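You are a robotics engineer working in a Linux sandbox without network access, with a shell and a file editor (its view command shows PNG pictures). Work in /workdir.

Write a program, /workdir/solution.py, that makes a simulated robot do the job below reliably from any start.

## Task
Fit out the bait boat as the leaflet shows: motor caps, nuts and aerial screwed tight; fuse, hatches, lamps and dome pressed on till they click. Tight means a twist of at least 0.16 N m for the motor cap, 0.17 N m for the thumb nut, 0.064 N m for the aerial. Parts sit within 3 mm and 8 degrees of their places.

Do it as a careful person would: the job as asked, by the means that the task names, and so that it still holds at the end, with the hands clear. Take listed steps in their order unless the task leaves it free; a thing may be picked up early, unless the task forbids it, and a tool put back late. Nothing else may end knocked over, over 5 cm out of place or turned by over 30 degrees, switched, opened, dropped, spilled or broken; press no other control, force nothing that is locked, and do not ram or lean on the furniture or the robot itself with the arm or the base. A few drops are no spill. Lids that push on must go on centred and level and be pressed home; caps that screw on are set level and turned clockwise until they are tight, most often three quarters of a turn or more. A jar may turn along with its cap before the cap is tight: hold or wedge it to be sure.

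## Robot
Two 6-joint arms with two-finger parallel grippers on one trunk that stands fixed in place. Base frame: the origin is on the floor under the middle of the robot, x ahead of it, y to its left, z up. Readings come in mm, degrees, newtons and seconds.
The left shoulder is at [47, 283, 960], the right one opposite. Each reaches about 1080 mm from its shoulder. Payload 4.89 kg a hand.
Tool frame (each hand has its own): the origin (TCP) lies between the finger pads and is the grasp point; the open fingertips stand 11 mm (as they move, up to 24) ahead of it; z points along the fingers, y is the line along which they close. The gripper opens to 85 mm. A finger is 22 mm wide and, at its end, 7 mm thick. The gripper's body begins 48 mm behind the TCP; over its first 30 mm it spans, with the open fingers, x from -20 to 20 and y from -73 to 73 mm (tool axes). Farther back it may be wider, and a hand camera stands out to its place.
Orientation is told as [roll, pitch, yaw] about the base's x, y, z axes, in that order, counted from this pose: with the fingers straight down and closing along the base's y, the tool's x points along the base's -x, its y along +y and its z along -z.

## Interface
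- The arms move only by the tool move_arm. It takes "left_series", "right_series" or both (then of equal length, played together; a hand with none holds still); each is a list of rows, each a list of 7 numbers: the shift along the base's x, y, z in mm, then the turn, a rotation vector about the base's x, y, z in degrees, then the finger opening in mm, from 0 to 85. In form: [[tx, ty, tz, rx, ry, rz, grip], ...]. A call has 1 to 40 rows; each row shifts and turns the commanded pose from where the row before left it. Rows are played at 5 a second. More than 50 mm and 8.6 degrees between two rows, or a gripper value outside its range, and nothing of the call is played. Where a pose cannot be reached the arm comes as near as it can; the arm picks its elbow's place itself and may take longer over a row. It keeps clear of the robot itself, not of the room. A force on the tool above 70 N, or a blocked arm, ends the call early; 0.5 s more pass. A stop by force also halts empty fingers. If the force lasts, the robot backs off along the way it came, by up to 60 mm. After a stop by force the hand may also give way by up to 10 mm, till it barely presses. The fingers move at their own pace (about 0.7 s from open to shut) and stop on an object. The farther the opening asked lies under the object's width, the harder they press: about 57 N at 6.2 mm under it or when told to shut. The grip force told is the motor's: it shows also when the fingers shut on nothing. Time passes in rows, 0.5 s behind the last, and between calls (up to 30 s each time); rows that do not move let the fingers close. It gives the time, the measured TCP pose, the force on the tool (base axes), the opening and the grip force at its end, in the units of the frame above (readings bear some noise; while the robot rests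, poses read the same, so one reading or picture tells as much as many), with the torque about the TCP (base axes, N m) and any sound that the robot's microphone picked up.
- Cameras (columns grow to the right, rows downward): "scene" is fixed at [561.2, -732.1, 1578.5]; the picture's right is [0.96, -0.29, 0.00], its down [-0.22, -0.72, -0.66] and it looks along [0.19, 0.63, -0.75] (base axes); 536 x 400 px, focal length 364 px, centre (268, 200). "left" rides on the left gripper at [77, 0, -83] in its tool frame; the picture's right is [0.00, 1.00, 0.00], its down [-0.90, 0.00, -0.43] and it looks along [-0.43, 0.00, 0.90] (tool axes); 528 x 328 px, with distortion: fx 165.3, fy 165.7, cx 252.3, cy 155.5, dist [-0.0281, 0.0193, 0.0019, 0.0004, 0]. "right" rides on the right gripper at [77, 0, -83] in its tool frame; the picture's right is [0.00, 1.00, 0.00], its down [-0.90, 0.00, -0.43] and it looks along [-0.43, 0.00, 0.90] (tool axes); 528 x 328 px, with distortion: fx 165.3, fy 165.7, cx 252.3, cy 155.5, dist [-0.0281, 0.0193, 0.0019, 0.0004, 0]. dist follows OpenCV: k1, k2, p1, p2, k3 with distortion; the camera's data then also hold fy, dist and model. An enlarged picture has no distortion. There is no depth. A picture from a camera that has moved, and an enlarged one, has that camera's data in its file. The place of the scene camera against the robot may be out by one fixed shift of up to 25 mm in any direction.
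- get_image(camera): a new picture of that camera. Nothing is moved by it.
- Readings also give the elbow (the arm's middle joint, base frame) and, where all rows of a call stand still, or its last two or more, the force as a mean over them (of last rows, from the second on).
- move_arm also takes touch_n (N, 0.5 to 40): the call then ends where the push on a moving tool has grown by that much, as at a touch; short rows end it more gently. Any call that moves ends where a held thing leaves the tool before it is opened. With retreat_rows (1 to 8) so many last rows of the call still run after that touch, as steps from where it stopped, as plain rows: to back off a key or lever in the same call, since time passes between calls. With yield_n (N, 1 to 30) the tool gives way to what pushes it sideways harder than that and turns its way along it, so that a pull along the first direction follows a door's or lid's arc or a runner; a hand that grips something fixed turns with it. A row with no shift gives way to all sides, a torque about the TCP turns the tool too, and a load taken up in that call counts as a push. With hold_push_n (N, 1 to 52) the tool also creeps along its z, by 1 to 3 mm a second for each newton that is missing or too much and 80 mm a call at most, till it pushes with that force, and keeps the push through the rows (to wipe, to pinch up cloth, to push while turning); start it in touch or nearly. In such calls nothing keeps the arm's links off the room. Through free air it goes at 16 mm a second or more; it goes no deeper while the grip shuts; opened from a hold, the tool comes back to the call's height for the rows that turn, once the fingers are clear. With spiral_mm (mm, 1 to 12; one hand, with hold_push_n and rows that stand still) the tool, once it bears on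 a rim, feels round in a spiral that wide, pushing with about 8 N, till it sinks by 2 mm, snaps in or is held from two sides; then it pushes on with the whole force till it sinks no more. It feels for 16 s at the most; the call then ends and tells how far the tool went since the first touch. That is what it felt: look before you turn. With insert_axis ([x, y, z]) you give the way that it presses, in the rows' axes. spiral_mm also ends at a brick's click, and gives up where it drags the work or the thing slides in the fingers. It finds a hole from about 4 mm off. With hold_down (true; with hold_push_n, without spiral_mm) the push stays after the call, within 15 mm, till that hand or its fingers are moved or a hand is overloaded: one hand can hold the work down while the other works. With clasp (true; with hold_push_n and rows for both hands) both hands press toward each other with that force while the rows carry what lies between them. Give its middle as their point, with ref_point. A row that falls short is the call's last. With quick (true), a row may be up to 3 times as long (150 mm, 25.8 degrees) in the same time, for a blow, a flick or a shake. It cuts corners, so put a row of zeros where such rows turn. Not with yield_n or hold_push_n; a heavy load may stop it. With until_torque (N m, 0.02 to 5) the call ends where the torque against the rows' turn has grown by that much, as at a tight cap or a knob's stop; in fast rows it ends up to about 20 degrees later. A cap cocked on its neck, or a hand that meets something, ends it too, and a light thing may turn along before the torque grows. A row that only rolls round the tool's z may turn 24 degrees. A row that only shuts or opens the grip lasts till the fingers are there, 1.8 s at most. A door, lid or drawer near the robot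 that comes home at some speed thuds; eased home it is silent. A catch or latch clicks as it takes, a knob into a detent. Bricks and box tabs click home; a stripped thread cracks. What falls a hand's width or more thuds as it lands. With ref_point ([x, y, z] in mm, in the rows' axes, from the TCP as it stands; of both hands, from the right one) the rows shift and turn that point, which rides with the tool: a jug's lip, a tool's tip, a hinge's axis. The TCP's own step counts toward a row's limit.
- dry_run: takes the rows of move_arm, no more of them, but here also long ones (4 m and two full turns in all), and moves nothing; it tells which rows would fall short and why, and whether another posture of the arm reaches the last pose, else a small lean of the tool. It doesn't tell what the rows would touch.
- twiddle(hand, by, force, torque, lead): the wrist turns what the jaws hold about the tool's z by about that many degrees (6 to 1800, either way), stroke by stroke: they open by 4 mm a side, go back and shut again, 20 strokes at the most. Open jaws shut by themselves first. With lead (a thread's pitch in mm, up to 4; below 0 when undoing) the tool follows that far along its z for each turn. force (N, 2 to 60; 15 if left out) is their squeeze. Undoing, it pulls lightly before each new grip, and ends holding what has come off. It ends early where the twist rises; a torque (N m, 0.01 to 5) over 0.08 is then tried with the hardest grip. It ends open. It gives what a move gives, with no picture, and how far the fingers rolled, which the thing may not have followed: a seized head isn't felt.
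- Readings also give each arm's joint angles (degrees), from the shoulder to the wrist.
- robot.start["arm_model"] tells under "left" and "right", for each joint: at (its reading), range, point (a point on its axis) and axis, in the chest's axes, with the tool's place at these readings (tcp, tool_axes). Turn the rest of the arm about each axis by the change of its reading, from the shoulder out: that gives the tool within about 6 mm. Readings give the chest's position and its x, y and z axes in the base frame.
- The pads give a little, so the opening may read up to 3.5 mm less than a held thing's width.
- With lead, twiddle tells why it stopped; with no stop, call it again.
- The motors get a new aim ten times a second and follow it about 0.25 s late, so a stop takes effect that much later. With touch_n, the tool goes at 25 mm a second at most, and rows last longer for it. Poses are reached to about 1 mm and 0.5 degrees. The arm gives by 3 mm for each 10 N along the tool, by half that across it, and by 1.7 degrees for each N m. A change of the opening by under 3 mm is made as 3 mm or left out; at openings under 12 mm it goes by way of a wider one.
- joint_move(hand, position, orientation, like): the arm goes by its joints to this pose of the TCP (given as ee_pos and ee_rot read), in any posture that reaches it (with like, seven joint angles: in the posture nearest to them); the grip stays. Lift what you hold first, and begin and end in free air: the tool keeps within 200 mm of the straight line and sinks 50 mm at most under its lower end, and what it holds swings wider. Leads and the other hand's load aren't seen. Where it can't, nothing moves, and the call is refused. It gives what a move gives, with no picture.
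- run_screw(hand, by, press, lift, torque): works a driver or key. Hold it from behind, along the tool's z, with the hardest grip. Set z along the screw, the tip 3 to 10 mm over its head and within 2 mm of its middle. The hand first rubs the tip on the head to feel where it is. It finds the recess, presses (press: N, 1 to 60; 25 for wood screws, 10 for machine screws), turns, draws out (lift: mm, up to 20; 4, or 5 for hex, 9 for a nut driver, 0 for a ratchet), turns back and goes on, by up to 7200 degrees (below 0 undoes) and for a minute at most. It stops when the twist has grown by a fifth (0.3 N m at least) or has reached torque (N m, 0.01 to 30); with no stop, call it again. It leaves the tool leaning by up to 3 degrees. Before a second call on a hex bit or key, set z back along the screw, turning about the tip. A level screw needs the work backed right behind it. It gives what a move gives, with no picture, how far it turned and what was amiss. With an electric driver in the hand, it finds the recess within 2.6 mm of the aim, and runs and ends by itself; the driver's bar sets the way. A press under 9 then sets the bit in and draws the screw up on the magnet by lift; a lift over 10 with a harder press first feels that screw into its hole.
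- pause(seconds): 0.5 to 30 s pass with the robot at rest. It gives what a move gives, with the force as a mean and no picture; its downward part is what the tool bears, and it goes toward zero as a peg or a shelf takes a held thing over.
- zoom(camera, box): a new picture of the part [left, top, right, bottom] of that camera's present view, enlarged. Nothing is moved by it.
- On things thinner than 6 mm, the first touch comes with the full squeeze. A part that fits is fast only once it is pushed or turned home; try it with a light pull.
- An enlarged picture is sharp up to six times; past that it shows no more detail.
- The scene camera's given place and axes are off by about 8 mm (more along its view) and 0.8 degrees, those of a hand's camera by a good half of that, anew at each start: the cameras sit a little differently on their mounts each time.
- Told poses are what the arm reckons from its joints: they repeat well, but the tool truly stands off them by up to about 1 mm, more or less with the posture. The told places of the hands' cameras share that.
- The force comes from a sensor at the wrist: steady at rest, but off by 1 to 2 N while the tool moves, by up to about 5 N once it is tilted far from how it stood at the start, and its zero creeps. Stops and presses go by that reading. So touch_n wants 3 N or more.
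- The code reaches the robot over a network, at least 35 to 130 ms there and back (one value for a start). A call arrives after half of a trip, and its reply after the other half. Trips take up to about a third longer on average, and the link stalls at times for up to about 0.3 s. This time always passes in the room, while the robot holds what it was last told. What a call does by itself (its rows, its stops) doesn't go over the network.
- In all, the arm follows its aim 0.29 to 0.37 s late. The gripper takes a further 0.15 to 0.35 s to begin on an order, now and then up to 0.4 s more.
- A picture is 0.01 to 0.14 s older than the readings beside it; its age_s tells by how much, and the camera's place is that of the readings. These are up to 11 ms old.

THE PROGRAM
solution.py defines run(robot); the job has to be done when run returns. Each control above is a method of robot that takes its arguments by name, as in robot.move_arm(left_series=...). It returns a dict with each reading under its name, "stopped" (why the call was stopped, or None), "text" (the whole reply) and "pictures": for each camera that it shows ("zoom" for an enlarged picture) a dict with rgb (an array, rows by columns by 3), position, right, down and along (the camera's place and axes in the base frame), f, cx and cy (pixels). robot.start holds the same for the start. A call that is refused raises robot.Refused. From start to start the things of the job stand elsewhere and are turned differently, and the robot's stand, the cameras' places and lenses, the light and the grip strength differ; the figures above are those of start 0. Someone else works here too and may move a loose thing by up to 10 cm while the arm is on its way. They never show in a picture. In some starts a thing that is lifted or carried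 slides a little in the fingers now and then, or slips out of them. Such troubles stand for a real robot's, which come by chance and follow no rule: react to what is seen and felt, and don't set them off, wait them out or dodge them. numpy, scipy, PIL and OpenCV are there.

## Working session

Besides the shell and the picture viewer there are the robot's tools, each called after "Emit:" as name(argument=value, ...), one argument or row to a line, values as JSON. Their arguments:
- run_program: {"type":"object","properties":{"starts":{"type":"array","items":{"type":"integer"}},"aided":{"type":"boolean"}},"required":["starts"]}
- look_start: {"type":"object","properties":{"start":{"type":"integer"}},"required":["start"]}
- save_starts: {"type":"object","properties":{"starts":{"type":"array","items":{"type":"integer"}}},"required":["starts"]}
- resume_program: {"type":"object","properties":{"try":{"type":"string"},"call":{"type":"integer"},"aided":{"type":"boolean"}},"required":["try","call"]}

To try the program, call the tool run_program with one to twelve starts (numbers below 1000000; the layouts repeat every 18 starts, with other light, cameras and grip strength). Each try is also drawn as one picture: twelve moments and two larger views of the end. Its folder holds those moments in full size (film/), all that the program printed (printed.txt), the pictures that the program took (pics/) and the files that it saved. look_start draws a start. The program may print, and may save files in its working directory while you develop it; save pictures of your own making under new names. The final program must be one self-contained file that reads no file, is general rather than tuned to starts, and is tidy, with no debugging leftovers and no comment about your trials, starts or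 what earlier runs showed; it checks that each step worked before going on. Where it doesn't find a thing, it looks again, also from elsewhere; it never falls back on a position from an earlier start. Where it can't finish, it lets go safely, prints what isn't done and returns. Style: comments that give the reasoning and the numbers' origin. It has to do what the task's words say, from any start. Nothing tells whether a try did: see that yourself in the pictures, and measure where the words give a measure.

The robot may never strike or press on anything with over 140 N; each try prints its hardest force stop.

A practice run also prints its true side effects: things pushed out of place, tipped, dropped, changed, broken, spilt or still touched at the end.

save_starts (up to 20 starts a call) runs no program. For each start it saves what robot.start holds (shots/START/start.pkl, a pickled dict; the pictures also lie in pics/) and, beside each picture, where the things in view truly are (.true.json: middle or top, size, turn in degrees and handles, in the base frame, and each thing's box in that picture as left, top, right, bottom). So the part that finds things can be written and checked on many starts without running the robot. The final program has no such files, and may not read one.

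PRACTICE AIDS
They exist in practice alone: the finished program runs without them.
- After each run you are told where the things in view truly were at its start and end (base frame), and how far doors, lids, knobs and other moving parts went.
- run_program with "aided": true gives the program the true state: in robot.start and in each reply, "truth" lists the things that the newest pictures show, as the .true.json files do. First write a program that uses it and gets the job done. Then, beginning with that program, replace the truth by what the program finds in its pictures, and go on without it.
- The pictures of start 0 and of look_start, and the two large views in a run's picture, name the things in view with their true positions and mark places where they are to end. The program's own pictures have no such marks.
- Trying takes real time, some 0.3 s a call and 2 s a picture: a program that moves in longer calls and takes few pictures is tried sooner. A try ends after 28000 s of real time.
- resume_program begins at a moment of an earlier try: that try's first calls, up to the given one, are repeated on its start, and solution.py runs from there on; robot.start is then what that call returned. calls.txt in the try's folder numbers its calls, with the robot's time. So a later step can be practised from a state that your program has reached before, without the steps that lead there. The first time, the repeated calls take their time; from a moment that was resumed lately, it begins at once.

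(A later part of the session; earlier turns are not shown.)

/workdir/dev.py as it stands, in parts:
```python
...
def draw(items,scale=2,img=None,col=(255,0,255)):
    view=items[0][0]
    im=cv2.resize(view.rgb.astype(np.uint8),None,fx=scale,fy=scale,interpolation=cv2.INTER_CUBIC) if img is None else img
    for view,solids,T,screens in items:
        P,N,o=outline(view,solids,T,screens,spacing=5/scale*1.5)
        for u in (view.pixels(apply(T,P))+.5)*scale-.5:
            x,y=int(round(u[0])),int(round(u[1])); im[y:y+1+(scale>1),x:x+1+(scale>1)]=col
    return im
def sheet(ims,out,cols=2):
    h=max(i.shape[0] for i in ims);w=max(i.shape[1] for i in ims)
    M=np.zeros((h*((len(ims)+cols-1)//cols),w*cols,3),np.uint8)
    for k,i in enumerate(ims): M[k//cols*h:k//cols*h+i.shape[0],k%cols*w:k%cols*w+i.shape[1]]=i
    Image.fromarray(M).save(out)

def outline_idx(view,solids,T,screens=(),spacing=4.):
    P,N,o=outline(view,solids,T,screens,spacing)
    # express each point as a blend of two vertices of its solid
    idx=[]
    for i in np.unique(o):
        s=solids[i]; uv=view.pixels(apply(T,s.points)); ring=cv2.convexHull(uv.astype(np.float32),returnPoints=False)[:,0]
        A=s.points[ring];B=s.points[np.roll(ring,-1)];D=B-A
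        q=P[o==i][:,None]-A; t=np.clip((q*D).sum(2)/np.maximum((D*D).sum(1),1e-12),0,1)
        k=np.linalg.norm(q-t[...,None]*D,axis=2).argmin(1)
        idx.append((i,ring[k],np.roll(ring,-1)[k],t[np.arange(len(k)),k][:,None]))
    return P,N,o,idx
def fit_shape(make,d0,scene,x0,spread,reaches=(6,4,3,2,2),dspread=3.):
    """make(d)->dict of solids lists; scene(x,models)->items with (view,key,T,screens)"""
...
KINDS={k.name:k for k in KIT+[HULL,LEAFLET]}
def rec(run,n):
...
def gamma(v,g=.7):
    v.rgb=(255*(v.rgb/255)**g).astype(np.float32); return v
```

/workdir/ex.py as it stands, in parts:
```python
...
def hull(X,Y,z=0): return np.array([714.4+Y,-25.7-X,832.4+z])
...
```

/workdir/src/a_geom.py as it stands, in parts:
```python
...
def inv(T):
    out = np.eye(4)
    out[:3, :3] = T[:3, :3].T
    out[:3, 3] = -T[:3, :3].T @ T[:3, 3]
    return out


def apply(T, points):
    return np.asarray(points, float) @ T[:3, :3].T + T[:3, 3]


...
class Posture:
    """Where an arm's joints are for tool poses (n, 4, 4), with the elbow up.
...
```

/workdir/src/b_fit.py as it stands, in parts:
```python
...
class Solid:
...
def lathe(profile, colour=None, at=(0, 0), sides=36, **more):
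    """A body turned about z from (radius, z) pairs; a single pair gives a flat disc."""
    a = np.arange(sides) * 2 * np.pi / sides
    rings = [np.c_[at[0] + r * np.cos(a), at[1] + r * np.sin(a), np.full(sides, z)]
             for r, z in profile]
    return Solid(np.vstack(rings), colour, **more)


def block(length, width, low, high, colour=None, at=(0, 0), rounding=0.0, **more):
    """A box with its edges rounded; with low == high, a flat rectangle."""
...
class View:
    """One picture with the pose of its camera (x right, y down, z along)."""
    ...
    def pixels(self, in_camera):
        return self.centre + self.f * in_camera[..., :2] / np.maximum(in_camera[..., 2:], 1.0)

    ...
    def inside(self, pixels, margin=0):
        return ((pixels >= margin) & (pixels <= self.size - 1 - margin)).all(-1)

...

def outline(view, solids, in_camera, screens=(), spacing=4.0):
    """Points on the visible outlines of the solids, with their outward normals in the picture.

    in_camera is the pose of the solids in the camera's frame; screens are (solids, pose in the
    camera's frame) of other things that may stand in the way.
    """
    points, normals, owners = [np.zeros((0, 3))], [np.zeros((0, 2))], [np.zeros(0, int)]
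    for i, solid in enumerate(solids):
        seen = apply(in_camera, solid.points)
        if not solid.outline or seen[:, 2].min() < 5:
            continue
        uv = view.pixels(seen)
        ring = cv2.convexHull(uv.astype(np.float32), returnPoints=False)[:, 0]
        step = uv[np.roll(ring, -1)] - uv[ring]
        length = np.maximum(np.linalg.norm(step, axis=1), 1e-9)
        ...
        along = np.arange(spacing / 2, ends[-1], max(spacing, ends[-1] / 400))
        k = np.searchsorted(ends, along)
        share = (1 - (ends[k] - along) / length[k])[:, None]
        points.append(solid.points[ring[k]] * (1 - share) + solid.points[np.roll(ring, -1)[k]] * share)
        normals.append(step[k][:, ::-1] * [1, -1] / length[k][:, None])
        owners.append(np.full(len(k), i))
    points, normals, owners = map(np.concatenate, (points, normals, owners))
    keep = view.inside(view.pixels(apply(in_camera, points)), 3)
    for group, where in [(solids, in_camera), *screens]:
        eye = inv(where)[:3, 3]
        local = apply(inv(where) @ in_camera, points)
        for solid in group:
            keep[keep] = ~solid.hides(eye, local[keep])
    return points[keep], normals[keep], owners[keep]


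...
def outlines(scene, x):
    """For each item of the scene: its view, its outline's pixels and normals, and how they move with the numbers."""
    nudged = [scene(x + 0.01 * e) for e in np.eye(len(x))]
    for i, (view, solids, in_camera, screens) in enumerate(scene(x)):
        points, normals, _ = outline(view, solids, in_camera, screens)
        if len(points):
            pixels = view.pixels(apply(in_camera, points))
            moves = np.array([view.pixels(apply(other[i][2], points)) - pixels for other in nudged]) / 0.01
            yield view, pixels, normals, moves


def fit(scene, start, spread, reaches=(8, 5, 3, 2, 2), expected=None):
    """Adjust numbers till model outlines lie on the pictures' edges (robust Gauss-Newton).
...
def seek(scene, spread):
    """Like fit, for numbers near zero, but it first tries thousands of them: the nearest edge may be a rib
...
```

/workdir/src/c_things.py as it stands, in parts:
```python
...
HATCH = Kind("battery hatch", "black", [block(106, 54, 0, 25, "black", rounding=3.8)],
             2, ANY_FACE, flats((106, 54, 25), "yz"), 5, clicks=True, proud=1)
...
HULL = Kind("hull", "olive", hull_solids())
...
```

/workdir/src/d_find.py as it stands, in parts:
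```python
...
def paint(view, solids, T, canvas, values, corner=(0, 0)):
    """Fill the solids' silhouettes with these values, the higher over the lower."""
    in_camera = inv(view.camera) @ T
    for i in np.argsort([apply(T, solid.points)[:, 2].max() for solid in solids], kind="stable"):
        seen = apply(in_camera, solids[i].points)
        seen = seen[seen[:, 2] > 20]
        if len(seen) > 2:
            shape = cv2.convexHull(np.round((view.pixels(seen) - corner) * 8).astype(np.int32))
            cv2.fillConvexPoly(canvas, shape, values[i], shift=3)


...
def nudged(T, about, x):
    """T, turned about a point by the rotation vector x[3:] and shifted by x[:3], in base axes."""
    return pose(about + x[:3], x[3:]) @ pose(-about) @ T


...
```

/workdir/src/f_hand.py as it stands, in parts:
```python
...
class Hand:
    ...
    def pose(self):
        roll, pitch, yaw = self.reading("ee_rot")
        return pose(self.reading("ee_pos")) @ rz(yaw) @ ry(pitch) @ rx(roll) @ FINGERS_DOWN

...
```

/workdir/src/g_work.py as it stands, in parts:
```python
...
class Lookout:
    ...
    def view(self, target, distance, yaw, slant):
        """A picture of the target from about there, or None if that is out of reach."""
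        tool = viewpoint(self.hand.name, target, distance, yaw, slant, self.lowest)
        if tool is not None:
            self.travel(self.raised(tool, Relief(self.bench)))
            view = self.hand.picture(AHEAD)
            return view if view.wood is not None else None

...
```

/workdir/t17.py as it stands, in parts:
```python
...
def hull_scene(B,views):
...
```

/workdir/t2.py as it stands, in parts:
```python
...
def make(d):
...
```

View /workdir/v/a.png

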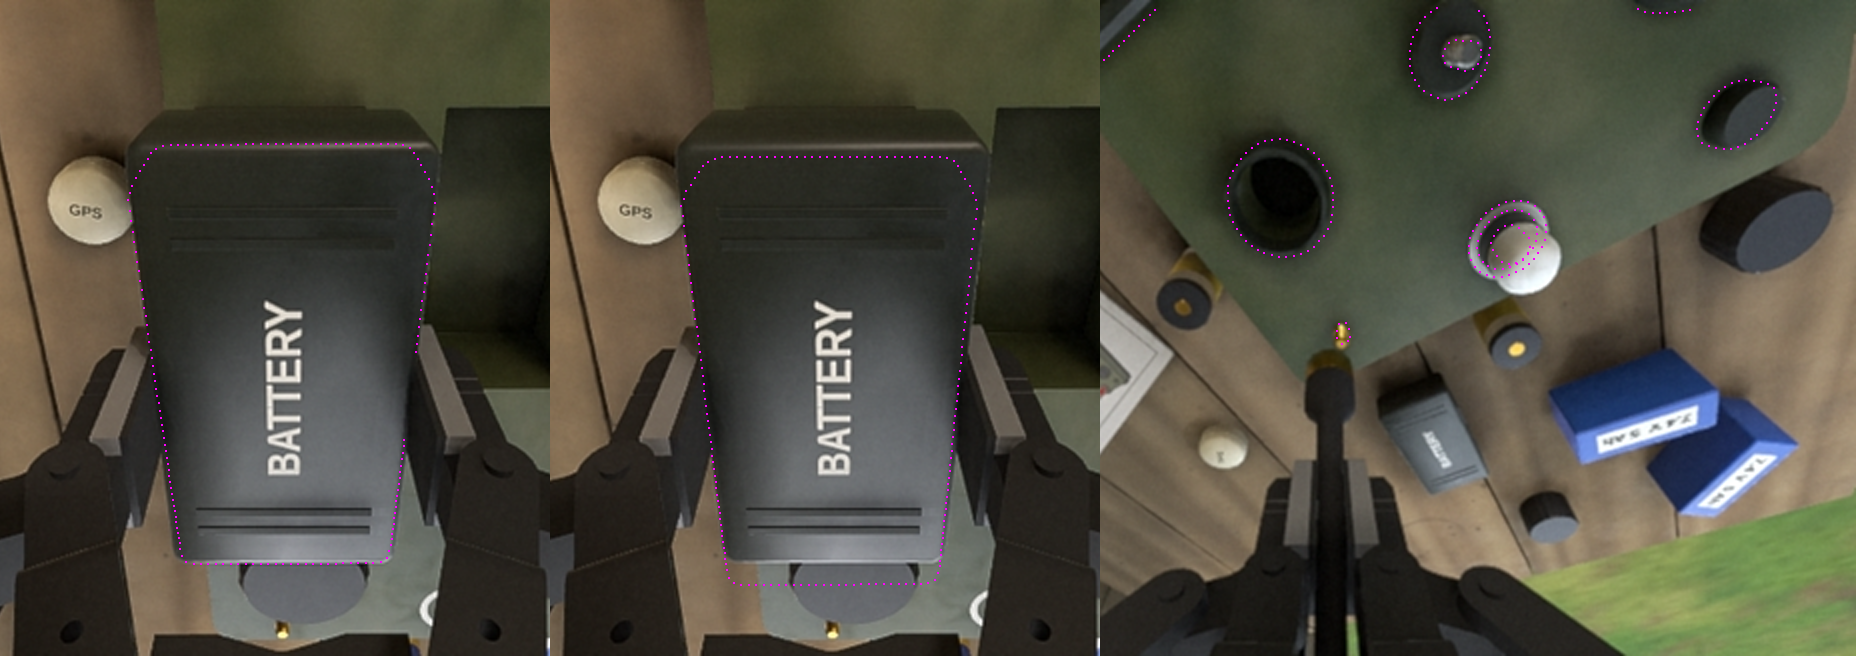

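```bash
cd /workdir && python3 - <<'EOF'
def sub(f,a,b):
    s=open(f).read(); assert a in s,(f,a); open(f,'w').write(s.replace(a,b,1))
s=open('src/b_fit.py').read()
a=s.index('    points, normals, owners = [np.zeros((0, 3))]'); b=s.index('    for group, where in [(solids, in_camera), *screens]:')
s=s[:a]+'''    points, normals = [np.zeros((0, 3))], [np.zeros((0, 2))]
    for solid in solids:
        seen = before_camera(apply(in_camera, solid.points))
        if not solid.outline or len(seen) < 3:
            continue
        ring = seen[cv2.convexHull(view.pixels(seen).astype(np.float32), returnPoints=False)[:, 0]]
        onward = np.roll(ring, -1, 0)
        step = view.pixels(onward) - view.pixels(ring)
        length = np.maximum(np.linalg.norm(step, axis=1), 1e-9)
        ends = np.cumsum(length)
        along = np.arange(spacing / 2, ends[-1], spacing)
        k = np.searchsorted(ends, along)
        behind = ((ends[k] - along) / length[k])[:, None]
        a, b = behind / ring[k, 2:], (1 - behind) / onward[k, 2:]  # even steps in the picture, not in space
        points.append((a * ring[k] + b * onward[k]) / (a + b))
        normals.append(step[k][:, ::-1] * [1, -1] / length[k][:, None])
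    points, normals = np.concatenate(points), np.concatenate(normals)
    keep = view.inside(view.pixels(points), 3)
    points = apply(inv(in_camera), points)
'''+s[b:]
s=s.replace('return points[keep], normals[keep], owners[keep]','return points[keep], normals[keep]').replace('points, normals, _ = outline(','points, normals = outline(')
s=s.replace('def outline(view,','''def before_camera(corners, near=25.0):
    """The corners, in a camera's frame, of what is left of a convex body beyond a plane just before the lens."""
    ahead, behind = corners[corners[:, 2] >= near], corners[corners[:, 2] < near]
    share = (ahead[:, None, 2:] - near) / (ahead[:, None, 2:] - behind[:, 2:])
    return np.vstack([ahead, (ahead[:, None] + share * (behind - ahead[:, None])).reshape(-1, 3)])


def outline(view,''')
open('src/b_fit.py','w').write(s)
sub('src/d_find.py','''        seen = apply(in_camera, solids[i].points)
        seen = seen[seen[:, 2] > 20]
''','''        seen = before_camera(apply(in_camera, solids[i].points))
''')
sub('dev.py','P,N,o=outline(view,solids,T,screens,spacing=5/scale*1.5)','P,N=outline(view,solids,T,screens,spacing=5/scale*1.5)')
sub('dev.py','''    P,N,o=outline(view,solids,T,screens,spacing)
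''','''    L=[outline(view,[s],T,[(solids,T),*screens],spacing) for s in solids]
    P,N,o=np.vstack([l[0] for l in L]),np.vstack([l[1] for l in L]),np.concatenate([np.full(len(l[0]),i) for i,l in enumerate(L)])
''')
EOF
cat > t19.py <<'EOF'
exec(open('dev.py').read())
def crop(v,items,pts,size=400):
    px=v.pixels(pts); c=(px.min(0)+px.max(0))/2; r=np.ptp(px,axis=0).max()/2+10; k=size/2/r
    w=View(cv2.warpAffine(v.rgb,np.array([[k,0,size/2-k*c[0]],[0,k,size/2-k*c[1]]]),(size,size),flags=cv2.INTER_CUBIC).clip(0,255),v.camera,v.f*k,(v.centre-c)*k+size/2)
    im=gamma(w).rgb.astype(np.uint8)
    for _,s,T,scr in items:
        for u in w.pixels(apply(T,outline(w,s,T,scr,9)[0])): x,y=np.round(u).astype(int); im[y:y+2,x:x+2]=(255,0,255)
    return im
if __name__=='__main__':
  ims=[]
  for run,n in [(1,16),(1,20),(2,16),(2,20),(2,24),(2,28),(3,28),(3,37),(4,16),(4,20),(4,24),(4,28)]:
    v=rec(f'012_start{run}',n); K=KINDS[v.d['load']]; held=v.d['held']; tool=inv(v.camera)@v.tool; mid=apply(held,K.middle)
    sc=lambda x:[(v,K.solids,tool@nudged(held,mid,x),v.in_the_way[:1])]
    x,sh=seek(sc,(.7,.6,.7,.4,.7,.4)); y,sh2=seek(sc,(3,.6,4,1,5,1)); print(K.name,x,round(sh,2),y,round(sh2,2))
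    ims.append(crop(v,sc(x),apply(tool@held,K.points[K.points[:,2]<60])))
  sheet(ims,'v/a.png',4)
EOF
python3 t19.py; python3 t17.py
```

```text
motor [ 0.45  0.11 -0.01  0.04  0.61  0.  ] 0.86 [-0.69  0.04  0.75  0.2  -0.66  0.02] 0.84
motor cap [-0.01  0.4  -0.04 -0.06  0.01 -0.  ] 0.8 [ 0.01  0.36 -0.02 -0.36 -0.16 -0.01] 0.79
fuse [-0.83  0.15 -0.26 -0.02  0.21  0.01] 0.87 [-0.95  0.15 -0.14 -0.06  1.7   0.03] 0.9
receiver [-0.9   0.27  0.88 -0.04 -0.55  0.08] 0.74 [ 0.05  0.57 -0.1   0.   -4.21  0.49] 0.82
bow hatch [ 0.97  0.01 -0.98  0.05 -0.2  -0.  ] 0.87 [ 1.07  0.03 -1.07  0.07 -0.18  0.04] 0.86
hopper [ 1.25  0.35  1.42  0.04 -0.26  0.04] 0.69 [-0.23 -0.11  2.99 -0.04 -1.44 -0.16] 0.7
thumb nut [-0.59 -1.32 -0.23  0.03 -0.04 -0.  ] 0.91 [-1.09 -1.3   0.43  0.08 -1.36  0.01] 0.91
dome [ 0.38 -1.17  0.23  0.04  0.09 -0.  ] 0.85 [ 0.22 -1.12  0.47  0.27  3.76 -0.03] 0.89
white lamp [-1.73 -1.24 -0.76  0.02  0.34 -0.02] 0.76 [-2.19 -1.25  0.05  0.05  1.97 -0.1 ] 0.86
green lamp [-0.04  0.1   0.18 -0.01  0.06  0.01] 0.89 [-0.32  0.15  0.64 -0.02  0.28 -0.01] 0.89
red lamp [ 1.75 -1.03  0.61  0.01 -0.67  0.01] 0.85 [ 3.62 -1.1  -2.26 -0.21  0.74 -0.2 ] 0.85
aerial [ 0.23  0.01  0.06 -0.09  0.28  0.03] 0.71 [-1.19 -0.03  1.17 -0.29  2.04  0.08] 0.83
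012_start4 (25,) [ 3.24 -2.7  -0.82  1.92] 0.83 [761.99 122.8  832.73] -88.73 0.27
012_start4 (27, 28) [-0.27 -1.41  2.1   0.98] 0.93 [761.07 122.   835.64] -88.73 0.4
012_start4 (29,) [-1.83  2.22 -1.65 -1.02] 0.87 [763.28 123.73 834.06] -89.76 0.26
012_start4 (30,) [-1.71  4.98 -1.84  1.56] 0.91 [763.33 124.95 833.87] -90.04 0.28
012_start3 (36, 37) [1.52 3.97 0.04 0.14] 0.85 [767.8   23.91 832.52] -89.95 0.47
012_start3 (38,) [ 0.96 -3.36  0.72 -1.15] 0.93 [768.23  23.65 832.2 ] -89.89 0.27
012_start3 (27, 28) [ 0.28  0.52  0.09 -0.04] 0.81 [765.4   24.98 832.74] -90.41 0.46
012_start2 (27, 28) [ 0.01  0.01 -0.45 -0.05] 0.78 [714.3  -22.26 832.35] -89.46 0.49
[ 0.26  1.63  0.    0.   -0.   -0.6 ] 0.9192206263542175
[-1.46  0.66  0.86  0.09  3.61  0.19] 0.8248460292816162
```

```bash
cd /workdir && python3 t19.py >/dev/null; python3 - <<'EOF'
exec(open('/workdir/t17.py').read().split('ims=[]')[0])
for ns in [(27,),(28,),(29,),(30,)]:
    V=[rec('012_start4',n) for n in ns]; B=V[0].bench; H=B.hull.pose
    sc=hull_scene(B,V); x,sh=seek(sc,(4,4,1,1.5)); H=H@pose(x[:3],(0,0,x[3]))
    sc2=lambda x:[(w,HULL.solids,inv(w.camera)@H@pose(x[:3],x[3:]),w.in_the_way+[(t.kind.solids,inv(w.camera)@H@t.seat) for t in B.things if t.seat is not None]) for w in V]
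    x,sh2=fit(sc2,np.zeros(6),(4,4,3,2,2,1.5),(4,3,2,2)); print(ns,round(sh,2),x,round(sh2,2),(H@pose(x[:3],x[3:]))[:3,3], 'stud',apply(H@pose(x[:3],x[3:]),(-168,74,0)), Posture('left',V[0].tool[None]).spare)
EOF
```

```text
(27,) 0.92 [ 0.06 -0.07 -0.66  0.27  0.36 -0.01] 0.91 [760.95 121.86 834.87] stud [831.31 291.41 836.26] [130.59]
(28,) 0.91 [ 0.77 -0.73 -0.07  0.13  0.41 -0.18] 0.91 [761.76 122.29 834.44] stud [831.31 292.18 835.8 ] [130.59]
(29,) 0.87 [-0.35  0.23 -0.43 -0.12 -0.2   0.01] 0.92 [763.51 124.08 833.63] stud [836.77 292.4  832.87] [109.31]
(30,) 0.91 [ 0.26  0.05 -0.49  0.12 -0.23  0.02] 0.94 [763.39 124.69 833.39] stud [837.43 292.67 832.86] [78.41]
```

View /workdir/v/a.png

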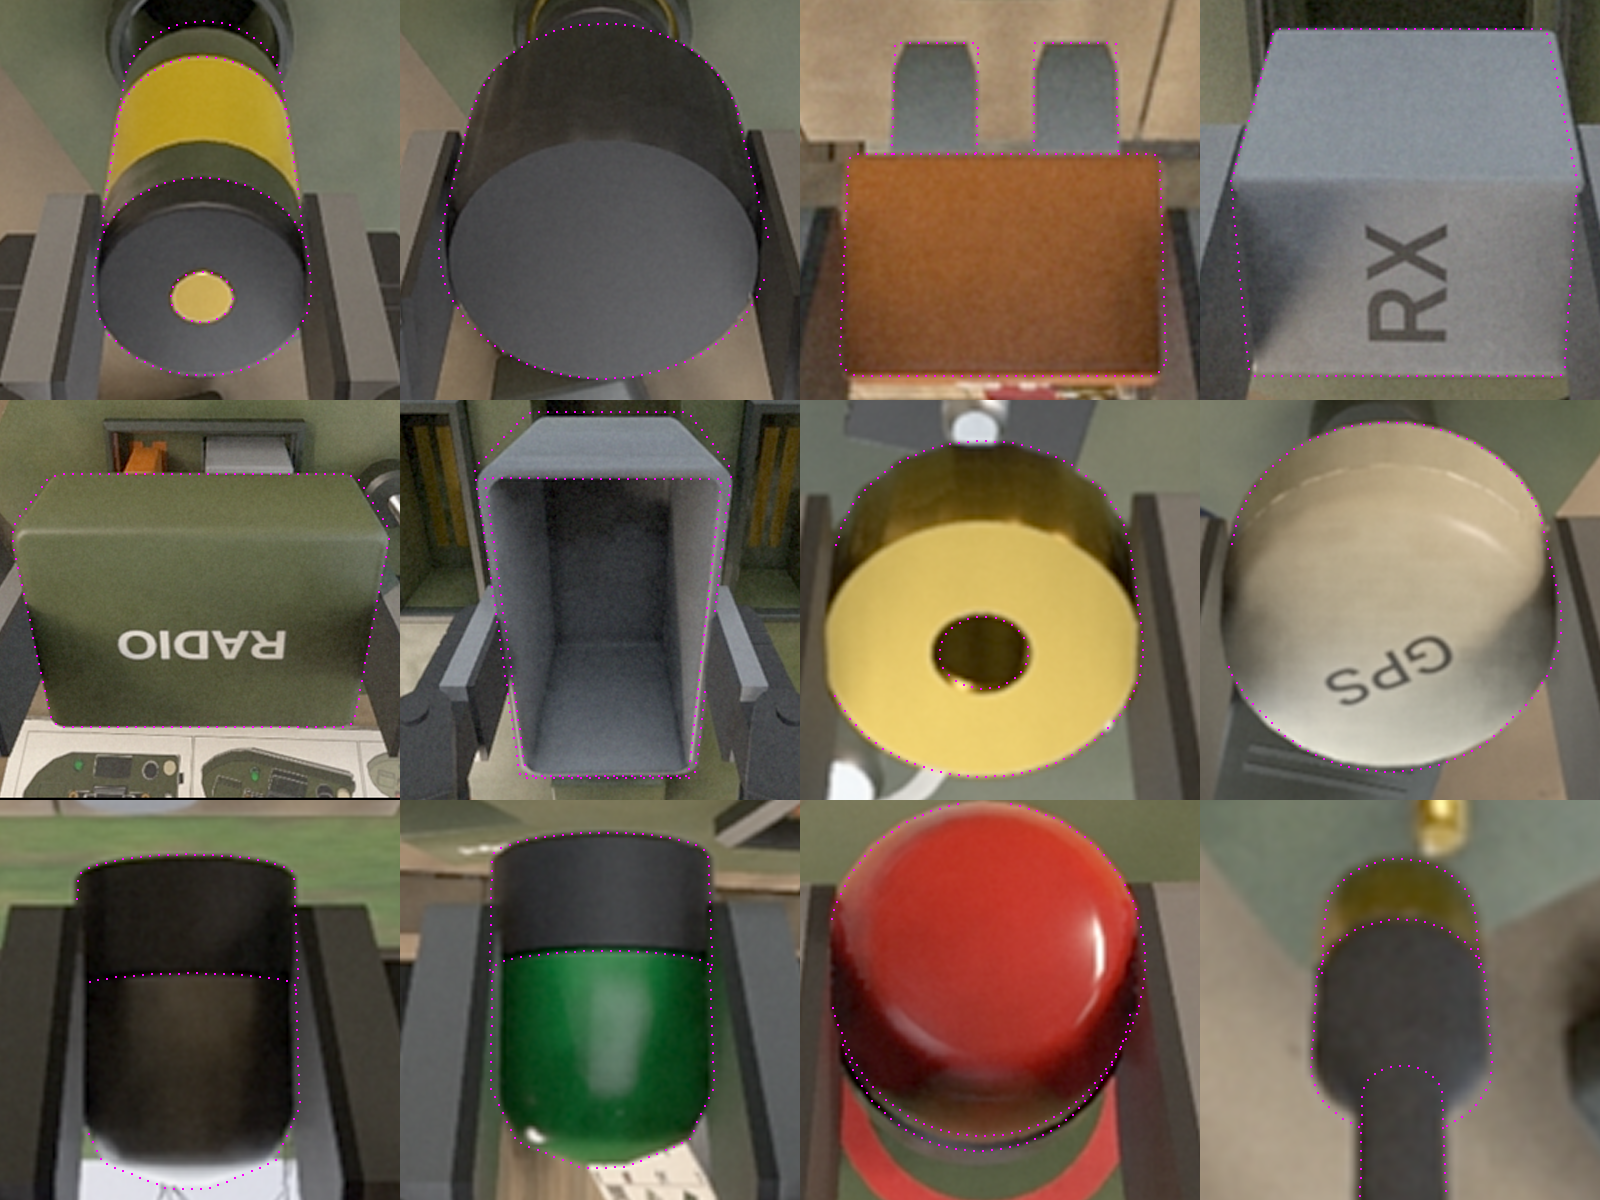

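```bash
cd /workdir && python3 - <<'EOF'
from PIL import Image
import glob
print(sorted(glob.glob('runs/012_start2/film/*')))
ims=[Image.open(f).convert('RGB') for f in ['runs/006_start1/side.png','runs/003_start1/boat.png','runs/006_start1/bow1.png','runs/006_start1/stern1.png']]
M=Image.new('RGB',(1072,800))
for k,i in enumerate(ims): M.paste(i.point(lambda v:255*(v/255)**.7),(k%2*536,k//2*400))
M.save('v/a.png')
EOF
```

```text
['runs/012_start2/film/00_0s.png', 'runs/012_start2/film/01_13s.png', 'runs/012_start2/film/02_36s.png', 'runs/012_start2/film/03_49s.png', 'runs/012_start2/film/04_69s.png', 'runs/012_start2/film/05_102s.png', 'runs/012_start2/film/06_121s.png', 'runs/012_start2/film/07_134s.png', 'runs/012_start2/film/08_151s.png', 'runs/012_start2/film/09_169s.png', 'runs/012_start2/film/10_206s.png', 'runs/012_start2/film/11_220s.png']
```

View /workdir/v/a.png

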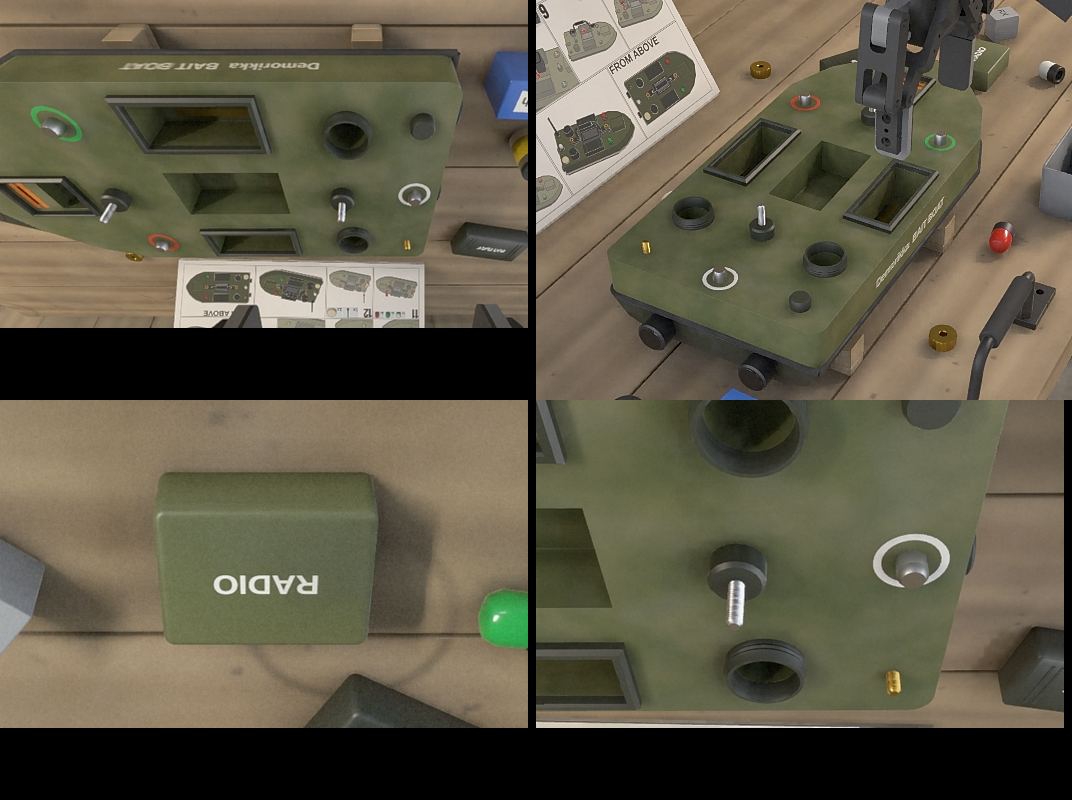

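```bash
cd /workdir && cat > t20.py <<'EOF'
__name__='x'
exec(open('t19.py').read())
def study(make,d0,recs,spread=(.7,.8,.7,.3,.7,.3),**kw):
    V=[rec(*r) for r in recs]; K=KINDS[V[0].d['load']]
    def scene(x,M):
        return [(v,'a',inv(v.camera)@v.tool@nudged(v.d['held'],apply(v.d['held'],K.middle),x[6*i:6*i+6]),v.in_the_way[:1]) for i,v in enumerate(V)]
    x0=np.concatenate([seek(lambda x:[(v,K.solids,inv(v.camera)@v.tool@nudged(v.d['held'],apply(v.d['held'],K.middle),x),v.in_the_way[:1])],spread)[0] for v in V])*np.tile([.5,1,.5,0,0,0],len(V))
    d,x=fit_shape(lambda d:{'a':make(d)},d0,scene,x0,np.tile(spread,len(V)),**kw); print(x)
    return [crop(v,[(v,make(d),T,scr)],apply(T,K.points)) for v,_,T,scr in scene(x,None)]
ims=study(lambda d:[lathe([(d['r'],0),(d['r'],d['h'])]),lathe([(d['r']-.2,d['h']),(d['r2'],13),(d['r3'],17.5),(5,20.4)])],dict(r=18.75,h=8,r2=17,r3=12),[('012_start3',37)])
ims+=study(lambda d:[lathe([(d['r'],0),(d['r'],d['h'])]),lathe([(d['r1'],d['h']),(d['r1'],d['h1']),(d['r1']-1.5,d['h2']-1.5),(d['r1']-5,d['h2'])])],dict(r=10.75,h=10.8,r1=10.5,h1=22,h2=27.5),[('012_start4',20),('012_start4',24)])
ims+=study(lambda d:[Solid(np.vstack([block(d['l'],d['w'],50,56,rounding=2).points,block(d['l0'],d['w0'],0,6,rounding=2).points]),hollow=True),block(d['li'],d['wi'],56.1,56.1)],dict(l=96,w=52,l0=92,w0=48,li=91,wi=47),[('012_start2',28)],reaches=(8,6,4,3,2,2))
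v=rec('012_start1',33); T=inv(v.camera)@pose((788.3,-30.6,835.8),(0,0,-89)); 
x,sh=fit(lambda x:[(v,HATCH.solids,T@pose(x[:3],x[3:]),())],np.zeros(6),(1,1,1,1,1,1),(3,2,2)); T=T@pose(x[:3],x[3:]); print(x,sh)
for run,n,T in [('012_start1',32,None)]:
    v=rec(run,n); held=nudged(v.d['held'],apply(v.d['held'],HATCH.middle),np.array([5.3,.5,.5,0,0,0])); T=inv(v.camera)@v.tool@held
    x,sh=fit(lambda x:[(v,HATCH.solids,T@pose(x[:3],x[3:]),v.in_the_way[:1])],np.zeros(6),(1,1,1,.3,.3,.3),(4,3,2,2)); T=T@pose(x[:3],x[3:]); print(x,sh)
    X,Y=np.meshgrid(np.arange(-60,60,.15),np.arange(-30,30,.15)); px=v.pixels(apply(T,np.stack([X,Y,0*X+25],-1))).astype(np.float32)
    top=cv2.remap(gamma(v).rgb,px,None,cv2.INTER_CUBIC).clip(0,255).astype(np.uint8)
    for a in range(-50,51,10): top[:12,int((a+60)/.15)]=(255,255,0)
    ims+=[top[:,:400],top[:,400:]]
sheet(ims,'v/a.png',4)
EOF
python3 t20.py
```

```text
share 0.9053571 med 0.38144199820063773
r=19.39(0.20), h=8.32(0.42), r2=18.55(0.24), r3=12.00(3.00)
[-0.14 -1.34 -0.3   0.   -0.36  0.  ]
share 0.86459166 med 0.2838597127763911
r=11.00(0.16), h=10.83(0.25), r1=10.78(0.14), h1=22.20(1.26), h2=27.79(0.36)
[-0.01 -0.42  0.09  0.02  0.03 -0.02  1.41 -1.05  0.68 -0.03  0.24 -0.03]
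share 0.8842527 med 0.205428276022257
l=95.47(0.99), w=50.41(0.36), l0=92.36(0.86), w0=45.98(1.76), li=92.11(0.83), wi=49.17(0.35)
[ 1.28  0.13  1.27  0.08  0.41 -0.19]
[-0.13  0.7   0.55 -0.18  0.21 -0.25] 0.7317154407501221
[-0.06  0.28  1.58  0.01 -0.06 -0.14] 0.7992535829544067
```

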